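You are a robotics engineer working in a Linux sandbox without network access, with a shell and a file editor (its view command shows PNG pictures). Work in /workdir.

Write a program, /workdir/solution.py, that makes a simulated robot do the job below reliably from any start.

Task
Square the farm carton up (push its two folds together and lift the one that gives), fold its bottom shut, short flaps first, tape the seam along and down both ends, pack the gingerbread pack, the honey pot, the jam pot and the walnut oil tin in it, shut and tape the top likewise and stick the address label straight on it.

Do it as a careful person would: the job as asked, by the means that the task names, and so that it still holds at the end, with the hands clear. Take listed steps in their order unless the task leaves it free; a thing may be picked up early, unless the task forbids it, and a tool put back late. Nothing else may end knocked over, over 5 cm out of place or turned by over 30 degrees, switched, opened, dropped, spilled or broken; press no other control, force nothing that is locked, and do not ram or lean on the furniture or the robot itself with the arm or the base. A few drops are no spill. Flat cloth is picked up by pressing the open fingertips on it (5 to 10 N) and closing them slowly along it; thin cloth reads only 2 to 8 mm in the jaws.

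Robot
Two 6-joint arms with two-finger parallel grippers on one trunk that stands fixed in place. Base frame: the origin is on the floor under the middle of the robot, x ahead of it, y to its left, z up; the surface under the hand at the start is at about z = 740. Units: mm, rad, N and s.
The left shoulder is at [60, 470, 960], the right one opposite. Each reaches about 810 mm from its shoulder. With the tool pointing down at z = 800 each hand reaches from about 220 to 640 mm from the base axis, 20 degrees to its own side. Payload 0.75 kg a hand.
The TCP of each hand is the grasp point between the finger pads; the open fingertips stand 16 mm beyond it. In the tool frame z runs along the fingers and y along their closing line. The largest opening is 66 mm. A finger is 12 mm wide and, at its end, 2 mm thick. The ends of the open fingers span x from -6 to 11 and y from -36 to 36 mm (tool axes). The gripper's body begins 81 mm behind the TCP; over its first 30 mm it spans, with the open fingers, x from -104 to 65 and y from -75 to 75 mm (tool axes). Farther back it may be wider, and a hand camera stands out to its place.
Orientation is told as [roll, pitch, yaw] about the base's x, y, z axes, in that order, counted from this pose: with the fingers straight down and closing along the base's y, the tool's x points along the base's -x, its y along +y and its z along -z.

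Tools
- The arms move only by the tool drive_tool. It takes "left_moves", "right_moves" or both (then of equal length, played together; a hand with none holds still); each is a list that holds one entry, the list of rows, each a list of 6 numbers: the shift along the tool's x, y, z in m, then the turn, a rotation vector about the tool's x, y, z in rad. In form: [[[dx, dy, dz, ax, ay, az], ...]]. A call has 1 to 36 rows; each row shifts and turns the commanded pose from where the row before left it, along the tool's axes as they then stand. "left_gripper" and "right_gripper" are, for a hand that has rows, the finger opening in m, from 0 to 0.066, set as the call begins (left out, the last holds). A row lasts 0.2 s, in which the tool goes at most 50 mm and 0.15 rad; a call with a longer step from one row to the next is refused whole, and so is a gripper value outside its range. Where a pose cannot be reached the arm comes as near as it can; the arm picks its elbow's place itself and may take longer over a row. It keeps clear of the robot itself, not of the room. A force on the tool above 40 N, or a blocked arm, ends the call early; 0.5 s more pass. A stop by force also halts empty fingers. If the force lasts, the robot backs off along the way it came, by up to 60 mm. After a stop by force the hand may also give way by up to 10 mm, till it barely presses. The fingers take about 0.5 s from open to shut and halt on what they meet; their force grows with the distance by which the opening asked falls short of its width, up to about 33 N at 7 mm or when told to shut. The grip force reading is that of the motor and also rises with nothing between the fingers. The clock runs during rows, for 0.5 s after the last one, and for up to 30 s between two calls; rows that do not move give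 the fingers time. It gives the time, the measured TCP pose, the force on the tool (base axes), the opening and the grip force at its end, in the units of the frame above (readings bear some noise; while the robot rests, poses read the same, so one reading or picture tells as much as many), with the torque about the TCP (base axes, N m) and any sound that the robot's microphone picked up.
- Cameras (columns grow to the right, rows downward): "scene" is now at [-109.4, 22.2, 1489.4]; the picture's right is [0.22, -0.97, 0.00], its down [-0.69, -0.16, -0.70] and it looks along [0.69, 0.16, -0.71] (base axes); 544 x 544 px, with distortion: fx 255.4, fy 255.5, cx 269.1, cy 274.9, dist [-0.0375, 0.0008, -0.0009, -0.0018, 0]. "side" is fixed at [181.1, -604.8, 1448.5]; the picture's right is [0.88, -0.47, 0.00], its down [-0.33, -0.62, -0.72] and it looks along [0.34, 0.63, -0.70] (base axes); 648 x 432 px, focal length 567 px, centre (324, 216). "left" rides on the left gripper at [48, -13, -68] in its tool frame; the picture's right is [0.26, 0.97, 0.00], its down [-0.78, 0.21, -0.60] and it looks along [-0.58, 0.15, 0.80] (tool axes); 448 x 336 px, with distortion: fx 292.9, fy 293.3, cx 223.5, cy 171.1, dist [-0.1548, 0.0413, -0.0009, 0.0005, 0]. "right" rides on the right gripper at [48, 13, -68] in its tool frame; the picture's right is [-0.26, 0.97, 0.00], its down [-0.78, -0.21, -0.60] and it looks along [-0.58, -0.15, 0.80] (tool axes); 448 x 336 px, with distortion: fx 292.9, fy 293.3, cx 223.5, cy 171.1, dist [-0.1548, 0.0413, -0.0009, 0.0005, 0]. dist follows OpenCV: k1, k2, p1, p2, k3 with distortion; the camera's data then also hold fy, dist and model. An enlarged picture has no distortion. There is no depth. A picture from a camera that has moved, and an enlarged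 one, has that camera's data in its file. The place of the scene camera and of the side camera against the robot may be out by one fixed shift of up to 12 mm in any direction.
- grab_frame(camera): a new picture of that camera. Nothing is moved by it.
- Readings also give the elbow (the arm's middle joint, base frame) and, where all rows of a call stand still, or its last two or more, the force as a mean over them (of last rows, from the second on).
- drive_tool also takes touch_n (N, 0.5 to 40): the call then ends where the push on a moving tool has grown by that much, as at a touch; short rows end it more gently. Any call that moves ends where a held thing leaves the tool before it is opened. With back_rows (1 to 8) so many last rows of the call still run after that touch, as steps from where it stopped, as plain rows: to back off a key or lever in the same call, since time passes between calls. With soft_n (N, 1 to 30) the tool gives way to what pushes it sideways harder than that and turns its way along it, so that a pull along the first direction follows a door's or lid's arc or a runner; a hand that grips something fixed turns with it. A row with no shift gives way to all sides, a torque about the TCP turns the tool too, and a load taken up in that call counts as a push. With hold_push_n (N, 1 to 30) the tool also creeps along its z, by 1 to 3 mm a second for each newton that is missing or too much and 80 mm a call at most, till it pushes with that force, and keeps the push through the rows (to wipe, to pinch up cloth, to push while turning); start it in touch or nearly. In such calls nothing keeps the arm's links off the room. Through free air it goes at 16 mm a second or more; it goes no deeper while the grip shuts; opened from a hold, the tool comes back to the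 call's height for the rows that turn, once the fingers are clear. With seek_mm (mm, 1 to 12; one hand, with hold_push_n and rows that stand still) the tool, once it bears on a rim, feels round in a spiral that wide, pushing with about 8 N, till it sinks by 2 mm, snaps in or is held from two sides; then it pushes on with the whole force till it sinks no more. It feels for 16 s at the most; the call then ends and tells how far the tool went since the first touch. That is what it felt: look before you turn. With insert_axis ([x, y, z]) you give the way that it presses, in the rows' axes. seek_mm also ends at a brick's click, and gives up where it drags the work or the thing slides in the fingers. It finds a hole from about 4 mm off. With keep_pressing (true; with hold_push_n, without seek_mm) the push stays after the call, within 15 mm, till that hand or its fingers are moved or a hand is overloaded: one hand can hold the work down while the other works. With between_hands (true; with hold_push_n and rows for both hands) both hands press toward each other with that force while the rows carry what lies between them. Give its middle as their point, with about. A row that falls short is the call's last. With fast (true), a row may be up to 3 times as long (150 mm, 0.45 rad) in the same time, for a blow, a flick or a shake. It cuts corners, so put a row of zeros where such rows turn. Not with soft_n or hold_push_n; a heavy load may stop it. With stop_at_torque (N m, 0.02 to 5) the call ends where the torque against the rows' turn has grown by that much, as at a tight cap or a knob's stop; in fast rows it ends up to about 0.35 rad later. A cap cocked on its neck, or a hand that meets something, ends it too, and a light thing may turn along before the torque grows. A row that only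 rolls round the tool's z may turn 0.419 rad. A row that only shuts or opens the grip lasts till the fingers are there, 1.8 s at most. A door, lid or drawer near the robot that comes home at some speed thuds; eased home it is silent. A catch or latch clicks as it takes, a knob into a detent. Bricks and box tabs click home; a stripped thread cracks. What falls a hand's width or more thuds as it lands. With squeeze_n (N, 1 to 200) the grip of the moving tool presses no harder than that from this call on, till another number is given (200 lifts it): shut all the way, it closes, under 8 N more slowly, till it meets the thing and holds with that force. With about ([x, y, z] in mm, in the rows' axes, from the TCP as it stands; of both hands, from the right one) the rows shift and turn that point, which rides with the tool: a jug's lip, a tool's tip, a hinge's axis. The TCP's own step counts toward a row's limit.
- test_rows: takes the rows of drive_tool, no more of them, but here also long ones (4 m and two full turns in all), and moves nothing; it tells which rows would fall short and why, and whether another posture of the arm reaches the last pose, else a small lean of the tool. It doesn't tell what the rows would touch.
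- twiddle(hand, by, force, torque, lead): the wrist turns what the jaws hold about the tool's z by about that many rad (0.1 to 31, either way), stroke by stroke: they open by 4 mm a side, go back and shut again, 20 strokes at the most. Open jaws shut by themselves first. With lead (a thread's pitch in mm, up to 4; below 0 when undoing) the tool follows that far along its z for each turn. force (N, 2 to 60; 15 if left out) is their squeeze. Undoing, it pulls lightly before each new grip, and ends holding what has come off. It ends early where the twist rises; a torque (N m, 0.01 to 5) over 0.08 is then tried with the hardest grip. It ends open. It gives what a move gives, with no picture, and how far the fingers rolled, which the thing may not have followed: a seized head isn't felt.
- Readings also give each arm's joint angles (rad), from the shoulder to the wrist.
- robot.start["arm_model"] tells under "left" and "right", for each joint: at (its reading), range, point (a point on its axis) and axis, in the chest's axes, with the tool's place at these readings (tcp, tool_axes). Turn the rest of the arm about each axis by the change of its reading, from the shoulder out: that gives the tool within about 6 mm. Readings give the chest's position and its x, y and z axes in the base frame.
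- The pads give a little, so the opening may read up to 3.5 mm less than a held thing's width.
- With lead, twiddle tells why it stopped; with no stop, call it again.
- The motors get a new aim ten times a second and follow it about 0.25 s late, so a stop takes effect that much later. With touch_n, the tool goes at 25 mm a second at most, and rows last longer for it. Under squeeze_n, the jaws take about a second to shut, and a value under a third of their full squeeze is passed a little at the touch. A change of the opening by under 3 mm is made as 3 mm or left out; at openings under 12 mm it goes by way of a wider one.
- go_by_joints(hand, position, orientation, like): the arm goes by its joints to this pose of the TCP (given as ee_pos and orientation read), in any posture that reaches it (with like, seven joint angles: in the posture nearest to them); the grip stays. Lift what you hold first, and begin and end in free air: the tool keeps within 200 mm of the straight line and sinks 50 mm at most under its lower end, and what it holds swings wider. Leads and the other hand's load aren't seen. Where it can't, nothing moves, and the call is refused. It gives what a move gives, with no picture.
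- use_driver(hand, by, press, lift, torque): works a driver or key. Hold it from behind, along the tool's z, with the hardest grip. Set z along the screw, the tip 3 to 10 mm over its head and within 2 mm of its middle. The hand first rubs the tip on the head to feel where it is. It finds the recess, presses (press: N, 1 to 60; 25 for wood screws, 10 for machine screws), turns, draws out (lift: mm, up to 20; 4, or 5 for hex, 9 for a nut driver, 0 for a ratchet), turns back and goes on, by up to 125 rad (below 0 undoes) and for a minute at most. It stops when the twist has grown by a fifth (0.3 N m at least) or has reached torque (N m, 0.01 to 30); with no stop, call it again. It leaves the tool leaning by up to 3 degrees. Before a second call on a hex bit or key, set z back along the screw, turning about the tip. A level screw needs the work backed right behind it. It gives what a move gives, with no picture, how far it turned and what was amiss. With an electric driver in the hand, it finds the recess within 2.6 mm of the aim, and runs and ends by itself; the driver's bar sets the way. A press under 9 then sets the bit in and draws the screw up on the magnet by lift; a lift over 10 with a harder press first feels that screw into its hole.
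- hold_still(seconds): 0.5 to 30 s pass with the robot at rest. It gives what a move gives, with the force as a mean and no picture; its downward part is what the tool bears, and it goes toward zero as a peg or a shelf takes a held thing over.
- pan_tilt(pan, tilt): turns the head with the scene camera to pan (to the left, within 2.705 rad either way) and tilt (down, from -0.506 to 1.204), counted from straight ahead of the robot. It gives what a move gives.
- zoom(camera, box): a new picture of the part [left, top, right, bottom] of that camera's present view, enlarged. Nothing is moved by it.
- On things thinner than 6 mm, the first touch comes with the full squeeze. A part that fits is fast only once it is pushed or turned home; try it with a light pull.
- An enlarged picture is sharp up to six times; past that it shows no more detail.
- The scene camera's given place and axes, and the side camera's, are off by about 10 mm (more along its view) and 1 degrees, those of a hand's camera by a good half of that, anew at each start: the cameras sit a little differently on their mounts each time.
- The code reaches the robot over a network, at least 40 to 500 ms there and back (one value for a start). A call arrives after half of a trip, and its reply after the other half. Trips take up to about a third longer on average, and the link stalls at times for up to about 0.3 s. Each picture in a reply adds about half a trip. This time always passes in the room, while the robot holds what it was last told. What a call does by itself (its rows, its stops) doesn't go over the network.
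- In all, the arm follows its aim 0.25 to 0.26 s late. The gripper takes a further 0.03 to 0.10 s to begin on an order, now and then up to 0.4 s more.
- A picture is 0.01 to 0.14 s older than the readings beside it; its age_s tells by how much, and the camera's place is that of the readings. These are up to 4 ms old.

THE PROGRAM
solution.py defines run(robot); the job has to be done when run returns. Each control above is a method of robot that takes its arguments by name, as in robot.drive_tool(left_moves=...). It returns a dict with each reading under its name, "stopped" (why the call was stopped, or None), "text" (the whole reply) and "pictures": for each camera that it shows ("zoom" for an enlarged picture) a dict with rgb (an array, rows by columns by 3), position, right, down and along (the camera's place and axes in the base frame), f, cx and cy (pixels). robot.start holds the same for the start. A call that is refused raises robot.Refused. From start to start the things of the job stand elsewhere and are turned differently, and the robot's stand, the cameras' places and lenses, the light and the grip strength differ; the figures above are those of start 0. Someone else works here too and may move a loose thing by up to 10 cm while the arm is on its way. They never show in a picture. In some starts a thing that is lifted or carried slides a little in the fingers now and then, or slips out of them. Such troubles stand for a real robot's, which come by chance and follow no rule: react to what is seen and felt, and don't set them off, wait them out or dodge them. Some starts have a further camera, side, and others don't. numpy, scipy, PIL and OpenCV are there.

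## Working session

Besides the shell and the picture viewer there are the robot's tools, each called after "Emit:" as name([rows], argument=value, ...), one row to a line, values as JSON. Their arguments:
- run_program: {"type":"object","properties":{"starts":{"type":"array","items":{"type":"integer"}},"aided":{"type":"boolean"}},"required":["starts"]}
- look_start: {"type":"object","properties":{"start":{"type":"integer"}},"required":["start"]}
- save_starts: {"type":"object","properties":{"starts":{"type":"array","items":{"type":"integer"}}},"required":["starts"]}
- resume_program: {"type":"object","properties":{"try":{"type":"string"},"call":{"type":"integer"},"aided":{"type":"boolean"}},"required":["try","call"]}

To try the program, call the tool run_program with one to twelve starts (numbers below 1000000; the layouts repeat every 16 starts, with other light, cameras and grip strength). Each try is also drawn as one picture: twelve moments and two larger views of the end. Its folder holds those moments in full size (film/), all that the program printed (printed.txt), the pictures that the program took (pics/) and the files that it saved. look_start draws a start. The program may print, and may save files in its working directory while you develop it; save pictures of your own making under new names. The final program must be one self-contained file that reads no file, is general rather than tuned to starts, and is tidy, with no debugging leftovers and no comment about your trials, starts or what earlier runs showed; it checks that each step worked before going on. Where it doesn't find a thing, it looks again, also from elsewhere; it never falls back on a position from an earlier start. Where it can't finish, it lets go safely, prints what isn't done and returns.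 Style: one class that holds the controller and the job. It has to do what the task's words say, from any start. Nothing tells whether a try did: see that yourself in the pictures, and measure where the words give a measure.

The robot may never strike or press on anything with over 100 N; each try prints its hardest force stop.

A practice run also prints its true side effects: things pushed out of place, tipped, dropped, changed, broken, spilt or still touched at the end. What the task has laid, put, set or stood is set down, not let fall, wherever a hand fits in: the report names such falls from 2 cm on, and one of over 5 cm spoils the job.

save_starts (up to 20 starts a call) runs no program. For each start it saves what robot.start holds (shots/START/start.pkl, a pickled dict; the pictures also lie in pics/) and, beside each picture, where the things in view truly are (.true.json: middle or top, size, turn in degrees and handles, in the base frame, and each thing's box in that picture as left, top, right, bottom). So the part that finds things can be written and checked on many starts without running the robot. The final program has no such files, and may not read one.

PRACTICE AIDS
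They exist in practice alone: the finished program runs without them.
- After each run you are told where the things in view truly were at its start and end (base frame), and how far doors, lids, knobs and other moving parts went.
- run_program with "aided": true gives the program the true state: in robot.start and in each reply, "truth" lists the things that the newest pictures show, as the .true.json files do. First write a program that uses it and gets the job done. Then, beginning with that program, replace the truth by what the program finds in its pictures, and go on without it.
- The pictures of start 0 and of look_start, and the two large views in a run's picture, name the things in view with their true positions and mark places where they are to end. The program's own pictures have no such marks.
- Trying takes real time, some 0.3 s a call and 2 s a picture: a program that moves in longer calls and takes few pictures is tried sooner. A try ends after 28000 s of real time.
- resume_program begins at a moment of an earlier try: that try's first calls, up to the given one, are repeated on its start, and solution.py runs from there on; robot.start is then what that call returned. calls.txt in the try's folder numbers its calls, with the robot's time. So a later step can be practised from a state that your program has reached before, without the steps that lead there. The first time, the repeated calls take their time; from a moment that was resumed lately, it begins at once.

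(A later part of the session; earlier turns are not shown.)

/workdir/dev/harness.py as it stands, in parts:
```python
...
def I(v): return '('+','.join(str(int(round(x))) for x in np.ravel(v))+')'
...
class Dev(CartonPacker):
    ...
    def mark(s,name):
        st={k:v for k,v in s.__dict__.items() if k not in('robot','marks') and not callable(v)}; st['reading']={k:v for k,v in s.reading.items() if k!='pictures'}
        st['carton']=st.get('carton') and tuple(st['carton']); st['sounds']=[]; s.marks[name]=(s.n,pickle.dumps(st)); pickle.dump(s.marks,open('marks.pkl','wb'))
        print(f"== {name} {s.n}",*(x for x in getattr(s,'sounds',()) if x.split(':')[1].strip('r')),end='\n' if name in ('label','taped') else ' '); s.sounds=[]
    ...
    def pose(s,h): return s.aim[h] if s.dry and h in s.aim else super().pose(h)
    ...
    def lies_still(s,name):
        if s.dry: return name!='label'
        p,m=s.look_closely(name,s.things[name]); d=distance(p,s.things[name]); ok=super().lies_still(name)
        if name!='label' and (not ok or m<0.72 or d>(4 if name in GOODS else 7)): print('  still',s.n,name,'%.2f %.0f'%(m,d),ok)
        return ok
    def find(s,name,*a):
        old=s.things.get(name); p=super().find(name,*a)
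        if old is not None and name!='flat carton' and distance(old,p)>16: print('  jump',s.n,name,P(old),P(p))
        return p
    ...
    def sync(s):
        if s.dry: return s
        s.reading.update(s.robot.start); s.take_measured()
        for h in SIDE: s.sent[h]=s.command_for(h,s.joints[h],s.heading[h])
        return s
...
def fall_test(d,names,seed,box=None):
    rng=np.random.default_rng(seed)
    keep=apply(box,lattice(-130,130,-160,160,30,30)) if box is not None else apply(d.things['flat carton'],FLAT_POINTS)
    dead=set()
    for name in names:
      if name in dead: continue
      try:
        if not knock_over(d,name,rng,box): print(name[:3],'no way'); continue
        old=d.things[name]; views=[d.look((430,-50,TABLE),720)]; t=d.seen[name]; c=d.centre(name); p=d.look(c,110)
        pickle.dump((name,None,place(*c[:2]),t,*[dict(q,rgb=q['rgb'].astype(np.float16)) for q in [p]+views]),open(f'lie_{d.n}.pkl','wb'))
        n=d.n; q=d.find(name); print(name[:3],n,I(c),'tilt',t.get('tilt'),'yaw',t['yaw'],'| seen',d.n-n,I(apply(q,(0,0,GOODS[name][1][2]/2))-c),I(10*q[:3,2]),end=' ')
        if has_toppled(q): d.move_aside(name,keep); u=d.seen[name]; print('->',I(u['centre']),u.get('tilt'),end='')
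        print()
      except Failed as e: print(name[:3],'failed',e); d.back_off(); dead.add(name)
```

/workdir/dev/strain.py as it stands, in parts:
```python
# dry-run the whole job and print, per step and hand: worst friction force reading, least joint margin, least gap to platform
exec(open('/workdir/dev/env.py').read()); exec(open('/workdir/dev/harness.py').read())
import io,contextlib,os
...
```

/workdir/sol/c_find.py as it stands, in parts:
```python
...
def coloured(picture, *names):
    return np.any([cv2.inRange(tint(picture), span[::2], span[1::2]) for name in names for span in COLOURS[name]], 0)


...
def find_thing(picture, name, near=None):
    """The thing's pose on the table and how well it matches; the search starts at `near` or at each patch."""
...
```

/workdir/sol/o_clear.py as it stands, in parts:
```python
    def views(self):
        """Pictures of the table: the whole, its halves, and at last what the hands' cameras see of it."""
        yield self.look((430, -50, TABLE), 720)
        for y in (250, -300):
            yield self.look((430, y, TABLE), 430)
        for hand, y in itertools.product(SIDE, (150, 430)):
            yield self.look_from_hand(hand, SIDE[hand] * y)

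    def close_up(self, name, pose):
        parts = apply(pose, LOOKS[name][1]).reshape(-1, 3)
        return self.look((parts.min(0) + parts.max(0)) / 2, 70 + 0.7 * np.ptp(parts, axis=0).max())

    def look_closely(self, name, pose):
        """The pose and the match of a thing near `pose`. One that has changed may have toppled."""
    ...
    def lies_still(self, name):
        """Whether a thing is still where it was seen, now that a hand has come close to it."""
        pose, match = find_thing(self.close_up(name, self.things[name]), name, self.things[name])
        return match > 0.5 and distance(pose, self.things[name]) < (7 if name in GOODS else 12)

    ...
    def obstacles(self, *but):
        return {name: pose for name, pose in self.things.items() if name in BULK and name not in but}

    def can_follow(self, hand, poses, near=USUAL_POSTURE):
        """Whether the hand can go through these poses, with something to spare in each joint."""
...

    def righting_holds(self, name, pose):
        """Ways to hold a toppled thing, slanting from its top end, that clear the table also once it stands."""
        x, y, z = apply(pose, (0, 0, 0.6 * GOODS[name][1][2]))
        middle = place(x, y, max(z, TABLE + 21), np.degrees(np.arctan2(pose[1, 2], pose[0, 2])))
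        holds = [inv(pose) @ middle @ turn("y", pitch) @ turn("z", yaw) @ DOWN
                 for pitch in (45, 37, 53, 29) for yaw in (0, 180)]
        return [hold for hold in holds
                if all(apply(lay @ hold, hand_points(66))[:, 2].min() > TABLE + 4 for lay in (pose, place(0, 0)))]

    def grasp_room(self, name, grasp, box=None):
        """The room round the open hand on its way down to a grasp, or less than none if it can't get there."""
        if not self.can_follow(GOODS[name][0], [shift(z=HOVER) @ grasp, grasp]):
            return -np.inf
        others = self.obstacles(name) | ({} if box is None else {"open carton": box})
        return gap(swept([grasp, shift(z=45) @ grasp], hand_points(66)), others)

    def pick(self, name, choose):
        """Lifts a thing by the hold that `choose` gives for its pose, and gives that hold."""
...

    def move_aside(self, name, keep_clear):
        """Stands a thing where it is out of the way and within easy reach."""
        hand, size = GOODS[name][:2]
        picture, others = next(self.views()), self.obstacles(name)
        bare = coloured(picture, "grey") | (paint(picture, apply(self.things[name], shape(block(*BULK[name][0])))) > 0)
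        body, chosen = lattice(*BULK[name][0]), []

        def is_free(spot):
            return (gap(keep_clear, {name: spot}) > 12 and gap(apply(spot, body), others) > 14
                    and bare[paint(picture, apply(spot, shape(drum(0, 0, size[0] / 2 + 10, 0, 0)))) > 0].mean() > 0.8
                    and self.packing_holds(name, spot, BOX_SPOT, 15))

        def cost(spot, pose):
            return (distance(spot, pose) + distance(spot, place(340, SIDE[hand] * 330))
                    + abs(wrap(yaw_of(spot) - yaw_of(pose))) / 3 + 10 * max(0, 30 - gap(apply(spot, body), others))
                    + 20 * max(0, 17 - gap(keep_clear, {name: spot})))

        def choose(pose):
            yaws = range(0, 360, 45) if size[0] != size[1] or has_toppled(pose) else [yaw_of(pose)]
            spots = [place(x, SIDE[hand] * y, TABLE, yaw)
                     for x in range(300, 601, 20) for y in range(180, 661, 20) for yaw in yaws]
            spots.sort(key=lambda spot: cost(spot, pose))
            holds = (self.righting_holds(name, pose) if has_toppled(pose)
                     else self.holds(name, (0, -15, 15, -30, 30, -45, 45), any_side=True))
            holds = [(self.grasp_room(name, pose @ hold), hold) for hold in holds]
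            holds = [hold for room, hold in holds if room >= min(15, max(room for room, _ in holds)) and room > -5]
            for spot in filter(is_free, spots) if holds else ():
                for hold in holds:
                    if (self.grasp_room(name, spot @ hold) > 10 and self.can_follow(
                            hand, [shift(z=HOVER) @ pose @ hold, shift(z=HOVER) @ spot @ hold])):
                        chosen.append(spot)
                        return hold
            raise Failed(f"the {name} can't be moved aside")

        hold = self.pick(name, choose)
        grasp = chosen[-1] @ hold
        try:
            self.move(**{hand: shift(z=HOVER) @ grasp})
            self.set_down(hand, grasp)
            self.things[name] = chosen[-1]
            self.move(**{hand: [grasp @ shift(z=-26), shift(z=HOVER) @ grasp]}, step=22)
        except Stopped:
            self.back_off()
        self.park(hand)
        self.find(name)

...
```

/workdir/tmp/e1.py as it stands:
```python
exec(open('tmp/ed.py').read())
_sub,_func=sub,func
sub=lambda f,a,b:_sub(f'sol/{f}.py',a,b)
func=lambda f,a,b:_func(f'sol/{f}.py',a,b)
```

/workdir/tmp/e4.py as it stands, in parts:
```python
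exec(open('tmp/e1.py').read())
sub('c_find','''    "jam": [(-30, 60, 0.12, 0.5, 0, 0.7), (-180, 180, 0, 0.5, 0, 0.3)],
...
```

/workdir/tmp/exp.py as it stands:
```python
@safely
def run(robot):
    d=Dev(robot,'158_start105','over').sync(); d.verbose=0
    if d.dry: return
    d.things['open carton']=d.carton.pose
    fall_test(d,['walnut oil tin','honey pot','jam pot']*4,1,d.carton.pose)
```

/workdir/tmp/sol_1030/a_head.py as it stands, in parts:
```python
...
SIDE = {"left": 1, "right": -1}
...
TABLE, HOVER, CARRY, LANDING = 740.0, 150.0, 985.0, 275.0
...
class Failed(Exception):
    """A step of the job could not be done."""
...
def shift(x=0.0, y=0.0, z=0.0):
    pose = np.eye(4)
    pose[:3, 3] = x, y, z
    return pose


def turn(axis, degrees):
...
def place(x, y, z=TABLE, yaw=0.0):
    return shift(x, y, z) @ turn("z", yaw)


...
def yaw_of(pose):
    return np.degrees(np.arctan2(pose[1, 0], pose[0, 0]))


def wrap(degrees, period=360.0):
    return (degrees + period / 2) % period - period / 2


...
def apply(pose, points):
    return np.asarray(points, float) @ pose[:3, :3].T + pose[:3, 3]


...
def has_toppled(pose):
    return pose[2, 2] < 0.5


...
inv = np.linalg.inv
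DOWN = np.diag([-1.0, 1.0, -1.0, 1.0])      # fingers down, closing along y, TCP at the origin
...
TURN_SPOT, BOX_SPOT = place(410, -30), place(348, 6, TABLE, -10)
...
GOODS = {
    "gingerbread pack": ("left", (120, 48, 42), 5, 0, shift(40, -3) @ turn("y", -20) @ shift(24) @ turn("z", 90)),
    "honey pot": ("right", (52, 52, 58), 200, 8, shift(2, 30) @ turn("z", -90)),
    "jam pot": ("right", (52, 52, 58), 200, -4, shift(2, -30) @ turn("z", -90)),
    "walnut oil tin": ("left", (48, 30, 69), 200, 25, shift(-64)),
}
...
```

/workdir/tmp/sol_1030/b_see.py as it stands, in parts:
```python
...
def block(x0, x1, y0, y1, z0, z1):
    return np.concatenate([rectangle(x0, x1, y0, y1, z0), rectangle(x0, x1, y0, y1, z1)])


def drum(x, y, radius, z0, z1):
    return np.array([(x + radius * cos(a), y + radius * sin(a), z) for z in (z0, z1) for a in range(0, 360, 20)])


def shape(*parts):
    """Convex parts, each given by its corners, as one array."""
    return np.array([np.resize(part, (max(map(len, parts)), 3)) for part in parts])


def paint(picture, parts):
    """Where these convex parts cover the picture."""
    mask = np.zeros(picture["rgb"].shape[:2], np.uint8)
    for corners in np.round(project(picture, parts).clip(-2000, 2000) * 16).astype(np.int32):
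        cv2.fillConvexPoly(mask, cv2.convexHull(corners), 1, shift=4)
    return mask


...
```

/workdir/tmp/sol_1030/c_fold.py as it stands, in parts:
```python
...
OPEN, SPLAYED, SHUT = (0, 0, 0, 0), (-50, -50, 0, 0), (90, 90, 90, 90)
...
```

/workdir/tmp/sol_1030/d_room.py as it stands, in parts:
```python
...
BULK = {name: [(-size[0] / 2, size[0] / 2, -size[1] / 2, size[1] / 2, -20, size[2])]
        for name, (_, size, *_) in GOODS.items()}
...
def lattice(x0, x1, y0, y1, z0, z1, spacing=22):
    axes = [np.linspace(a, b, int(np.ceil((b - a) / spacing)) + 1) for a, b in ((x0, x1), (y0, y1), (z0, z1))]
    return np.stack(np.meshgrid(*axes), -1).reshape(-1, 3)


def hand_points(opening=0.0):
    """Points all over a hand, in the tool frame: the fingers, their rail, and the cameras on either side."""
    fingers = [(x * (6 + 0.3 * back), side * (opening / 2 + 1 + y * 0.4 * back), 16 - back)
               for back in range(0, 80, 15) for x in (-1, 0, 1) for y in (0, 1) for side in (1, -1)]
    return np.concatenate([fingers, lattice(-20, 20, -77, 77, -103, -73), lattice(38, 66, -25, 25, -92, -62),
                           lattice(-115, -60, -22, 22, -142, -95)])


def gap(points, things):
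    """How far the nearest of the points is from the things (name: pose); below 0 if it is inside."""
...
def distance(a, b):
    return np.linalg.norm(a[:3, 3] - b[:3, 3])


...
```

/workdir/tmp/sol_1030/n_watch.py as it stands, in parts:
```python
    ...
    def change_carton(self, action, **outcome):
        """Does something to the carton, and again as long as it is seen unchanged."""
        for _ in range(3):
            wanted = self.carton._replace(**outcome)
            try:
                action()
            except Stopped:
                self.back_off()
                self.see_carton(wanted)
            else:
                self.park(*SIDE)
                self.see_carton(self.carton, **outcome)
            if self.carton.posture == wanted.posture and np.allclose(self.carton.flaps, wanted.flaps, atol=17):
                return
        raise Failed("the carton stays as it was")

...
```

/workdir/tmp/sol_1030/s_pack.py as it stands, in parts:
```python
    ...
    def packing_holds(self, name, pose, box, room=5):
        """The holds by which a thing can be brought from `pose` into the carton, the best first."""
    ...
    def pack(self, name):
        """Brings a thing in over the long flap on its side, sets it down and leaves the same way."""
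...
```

```bash
cd /workdir; python3 - <<'E'
exec(open('tmp/e1.py').read())
func('o_clear','righting_holds','''    def lying_holds(self, name, pose, pitches, *goals):
        """Ways to hold a toppled thing, slanting from its top end, that clear the table also at the goals."""
        x, y, z = apply(pose, (0, 0, 0.6 * GOODS[name][1][2]))
        middle = place(x, y, max(z, TABLE + 21), np.degrees(np.arctan2(pose[1, 2], pose[0, 2])))
        holds = [inv(pose) @ middle @ turn("y", pitch) @ turn("z", yaw) @ DOWN for pitch in pitches for yaw in (0, 180)]
        return [hold for hold in holds
                if all(apply(lay @ hold, hand_points(66))[:, 2].min() > TABLE + 4 for lay in (pose, *goals))]

    def righting_holds(self, name, pose):
        return self.lying_holds(name, pose, (45, 37, 53, 29), place(0, 0))

    def is_handy(self, name, pose):
        """Whether a thing could easily be packed from there or, if it lies on its side, be stood up."""
        if has_toppled(pose):
            return any(self.grasp_room(name, pose @ hold) > 15 for hold in self.righting_holds(name, pose)[:2])
        return bool(self.packing_holds(name, pose, BOX_SPOT, 15))
''')
src=open('sol/o_clear.py').read(); a=src.index('    def move_aside'); b=src.index('        hold = self.pick(name, choose)')
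sub('o_clear',src[a:b],'''    def move_aside(self, name, keep_clear):
        """Puts a thing where it is out of the way and within easy reach; upright, if the hand can turn it so."""
        hand, size = GOODS[name][:2]
        picture, others = next(self.views()), self.obstacles(name)
        bare = coloured(picture, "grey") | (paint(picture, apply(self.things[name], shape(block(*BULK[name][0])))) > 0)
        body, chosen = lattice(*BULK[name][0]), []

        def is_free(spot):
            ground = place(*apply(spot, (0, 0, size[2] / 2))[:2])
            return (gap(keep_clear, {name: spot}) > 12 and gap(apply(spot, body), others) > 14
                    and bare[paint(picture, apply(ground, shape(drum(0, 0, size[0] / 2 + 10, 0, 0)))) > 0].mean() > 0.8
                    and self.is_handy(name, spot))

        def cost(spot, pose):
            return (distance(spot, pose) + distance(spot, place(340, SIDE[hand] * 330))
                    + abs(wrap(yaw_of(spot) - yaw_of(pose))) / 3 + 10 * max(0, 30 - gap(apply(spot, body), others))
                    + 20 * max(0, 17 - gap(keep_clear, {name: spot})))

        def plans(pose, holds, posture):
            yaws = range(0, 360, 45) if size[0] != size[1] or has_toppled(pose) else [yaw_of(pose)]
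            spots = [place(x, SIDE[hand] * y, TABLE, yaw) @ posture
                     for x in range(300, 601, 20) for y in range(180, 661, 20) for yaw in yaws]
            holds = [(self.grasp_room(name, pose @ hold), hold) for hold in holds]
            holds = [hold for room, hold in holds if room >= min(15, max(room for room, _ in holds)) and room > -5]
            for spot in filter(is_free, sorted(spots, key=lambda spot: cost(spot, pose))) if holds else ():
                for hold in holds:
                    if (self.grasp_room(name, spot @ hold) > 10 and self.can_follow(
                            hand, [shift(z=HOVER) @ pose @ hold, shift(z=HOVER) @ spot @ hold])):
                        yield spot, hold

        def choose(pose):
            if has_toppled(pose):
                ways = [(self.righting_holds(name, pose), shift()),
                        (self.lying_holds(name, pose, (0, 20, -20)), shift(-pose[0, 3], -pose[1, 3], -TABLE) @ pose)]
            else:
                ways = [(self.holds(name, (0, -15, 15, -30, 30, -45, 45), any_side=True), shift())]
            for way in ways:
                for spot, hold in plans(pose, *way):
                    chosen.append(spot)
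                    return hold
            raise Failed(f"the {name} can't be moved aside")

''')
s=open('dev/harness.py').read()
s=s.replace("p,m=s.look_closely(name,s.things[name]); d=distance(p,s.things[name]); ok=super().lies_still(name)","p,m=find_thing(s.close_up(name,s.things[name]),name,s.things[name]); d=distance(p,s.things[name]); ok=super().lies_still(name)")
s=s.replace("if has_toppled(q): d.move_aside(name,keep); u=d.seen[name]; print('->',I(u['centre']),u.get('tilt'),end='')","for _ in range(3):\n          if has_toppled(d.things[name]): d.move_aside(name,keep); u=d.seen[name]; print('->',d.n,I(u['centre']),u.get('tilt'),end=' ')")
s=s.replace("and distance(old,p)>16: print('  jump'","and distance(old,p)>16 and not has_toppled(p): print('  jump'")
open('dev/harness.py','w').write(s)
E
dev/b 9 <<'E'
@safely
def run(robot):
    d=Dev(robot,'158_start109','over').sync(); d.verbose=0
    if d.dry: return
    d.change_carton(d.splay_long_flaps, flaps=SPLAYED)
    d.pack('gingerbread pack'); d.mark('pack1')
    fall_test(d,['walnut oil tin','honey pot','jam pot']*4,2,d.carton.pose)
E
```

```text
dry ok
resume 158_start109 319
```

Emit:
resume_program(try="158_start109", call=319, aided=true)

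```text
start 109: the program ran to its end; ended at 1416 s after 345 calls; force stops 1, the hardest at 40 N; side effects: fp oil was dropped, not set down; walnut oil tin was let fall 6 cm into its place; picture: runs/163_start109/film.png
truly, at the start (base frame, mm): gingerbread pack middle [252.0, 254.0, 761.0], turned -9.0 degrees; farm carton inside top [255.0, 34.0, 823.0], turned -79.0 degrees; honey pot middle [326.0, -258.0, 769.0], turned -73.0 degrees; jam pot middle [480.0, -259.0, 769.0], turned -63.0 degrees; walnut oil tin middle [340.0, 421.0, 774.0], turned -41.0 degrees; address label middle [520.0, 270.0, 815.0], turned -67.0 degrees; farm carton back wall middle [336.0, -113.0, 751.0], turned to 178.0 degrees (shut 90.0, open 0.0); farm carton back top flap middle [430.0, -94.0, 751.0], turned to 0.0 degrees (shut 90.0, open 0.0); farm carton back bottom flap middle [241.0, -132.0, 751.0], turned to 0.0 degrees (shut 90.0, open 0.0); farm carton front top flap middle [398.0, 63.0, 742.0], turned to 0.0 degrees (shut 90.0, open 0.0); farm carton left wall middle [298.0, 73.0, 748.0], turned to 2.0 degrees (shut 90.0, open 0.0); farm carton left top flap middle [389.0, 92.0, 748.0], turned to 0.0 degrees (shut 90.0, open 0.0); farm carton front bottom flap middle [210.0, 25.0, 742.0], turned to 0.0 degrees (shut 90.0, open 0.0); farm carton left bottom flap middle [207.0, 55.0, 748.0], turned to 0.0 degrees (shut 90.0, open 0.0); leaflet middle [676.0, -96.0, 873.0], turned -75.0 degrees; label feeder middle [550.0, 283.0, 777.0], turned -67.0 degrees
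truly, at the end (base frame, mm): farm carton middle [354.0, -61.0, 797.0], turned 173.0 degrees; gingerbread pack middle [421.0, 11.0, 768.0], turned 82.0 degrees; farm carton inside top [365.0, 20.0, 748.0], turned 173.0 degrees; honey pot middle [412.0, -374.0, 765.0], turned -46.0 degrees; jam pot middle [599.0, -271.0, 765.0], turned 29.0 degrees; walnut oil tin middle [337.0, 320.0, 774.0], turned 180.0 degrees; address label middle [520.0, 270.0, 815.0], turned -67.0 degrees; red tape gun middle [467.0, -423.0, 769.0], turned 1.0 degrees; farm carton back top flap middle [376.0, 131.0, 881.0], turned to -47.0 degrees (shut 90.0, open 0.0)
truly, parts that move: farm carton back wall turns from 90 (shut) to 0 (open) degrees: 178 at the start, 46.4 to 178 on the way, 91.4 at the end; farm carton back top flap turns from 90 (shut) to 0 (open) degrees: 0 at the start, -99.9 to 15.1 on the way, -47 at the end; farm carton back bottom flap turns from 90 (shut) to 0 (open) degrees: 0 at the start, -11.6 to 90.3 on the way, 90 at the end; farm carton front top flap turns from 90 (shut) to 0 (open) degrees: 0 at the start, -99.7 to 9.8 on the way, -50.9 at the end; farm carton left wall turns from 90 (shut) to 0 (open) degrees: 2 at the start, 2 to 133.6 on the way, 88.6 at the end; farm carton left top flap turns from 90 (shut) to 0 (open) degrees: 0 at the start, 0 to 0 on the way, 0 at the end; farm carton front bottom flap turns from 90 (shut) to 0 (open) degrees: 0 at the start, -9.1 to 90.3 on the way, 90 at the end; farm carton left bottom flap turns from 90 (shut) to 0 (open) degrees: 0 at the start, 0 to 116 on the way, 89.7 at the end
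== pack1 344 wal 359 (333,422,764) tilt 90 yaw -125.0 | seen 1 (3,0,-1) (6,8,0) -> 374 (334,341,774) 0 
hon 389 (335,-517,765) tilt 90 yaw 92.0 | seen 1 (15,0,0) (10,1,0)   #400 run/run/fall_test/move_aside/set_down STOPPED in row 5 (right hand): the force on the tool passed its limit at 40 N (the reading
  back_off 400 
-> 415 (334,-513,765) 90 -> 429 (351,-332,765) 90 -> 443 (341,-331,769) 0 
jam 458 (603,-275,765) tilt 90 yaw 29.0 | seen 1 (2,-2,0) (-5,9,0) jam failed the jam pot can't be moved aside
  back_off 461 the jam pot can't be moved aside
wal 482 (317,347,755) tilt 90 yaw -2.0 | seen 1 (3,1,-1) (0,10,0) -> 497 (336,321,774) 0 
hon 512 (398,-394,765) tilt 90 yaw 132.0 | seen 1 (-1,0,0) (7,7,0) -> 527 (373,-316,765) 90 -> 541 (340,-330,769) 0 
wal 556 (355,316,755) tilt 90 yaw 143.0 | seen 1 (2,1,-1) (6,8,0) -> 571 (334,322,774) 0 
hon 586 (353,-328,765) tilt 90 yaw 40.0 | seen 1 (1,-2,0) (7,-8,0) -> 601 (340,-311,769) 0 
wal 616 (344,330,755) tilt 90 yaw 175.0 | seen 1 (3,0,-1) (1,10,0)   #624 run/run/fall_test/move_aside/pick/pick STOPPED in row 8 (left hand): the held thing left the tool; the commanded pose is now the 
-> 640 (337,320,774) 0 
hon 655 (416,-378,765) tilt 90 yaw -46.0 | seen 1 (3,-1,0) (6,8,0) hon failed the honey pot can't be moved aside
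  back_off 658 the honey pot can't be moved aside
```

```bash
cd /workdir
cp -r sol tmp/sol_1100; awk 'length>120{print FILENAME": "FNR}' sol/*.py; cp tmp/exp_batch.py tmp/exp.py; cat tmp/exp.py; dev/b 0 -r; dev/b 6 -r
```

```text
@safely
def run(robot):
    d=Dev(robot); d.verbose=0; d.steps()
dry ok
dry ok
```

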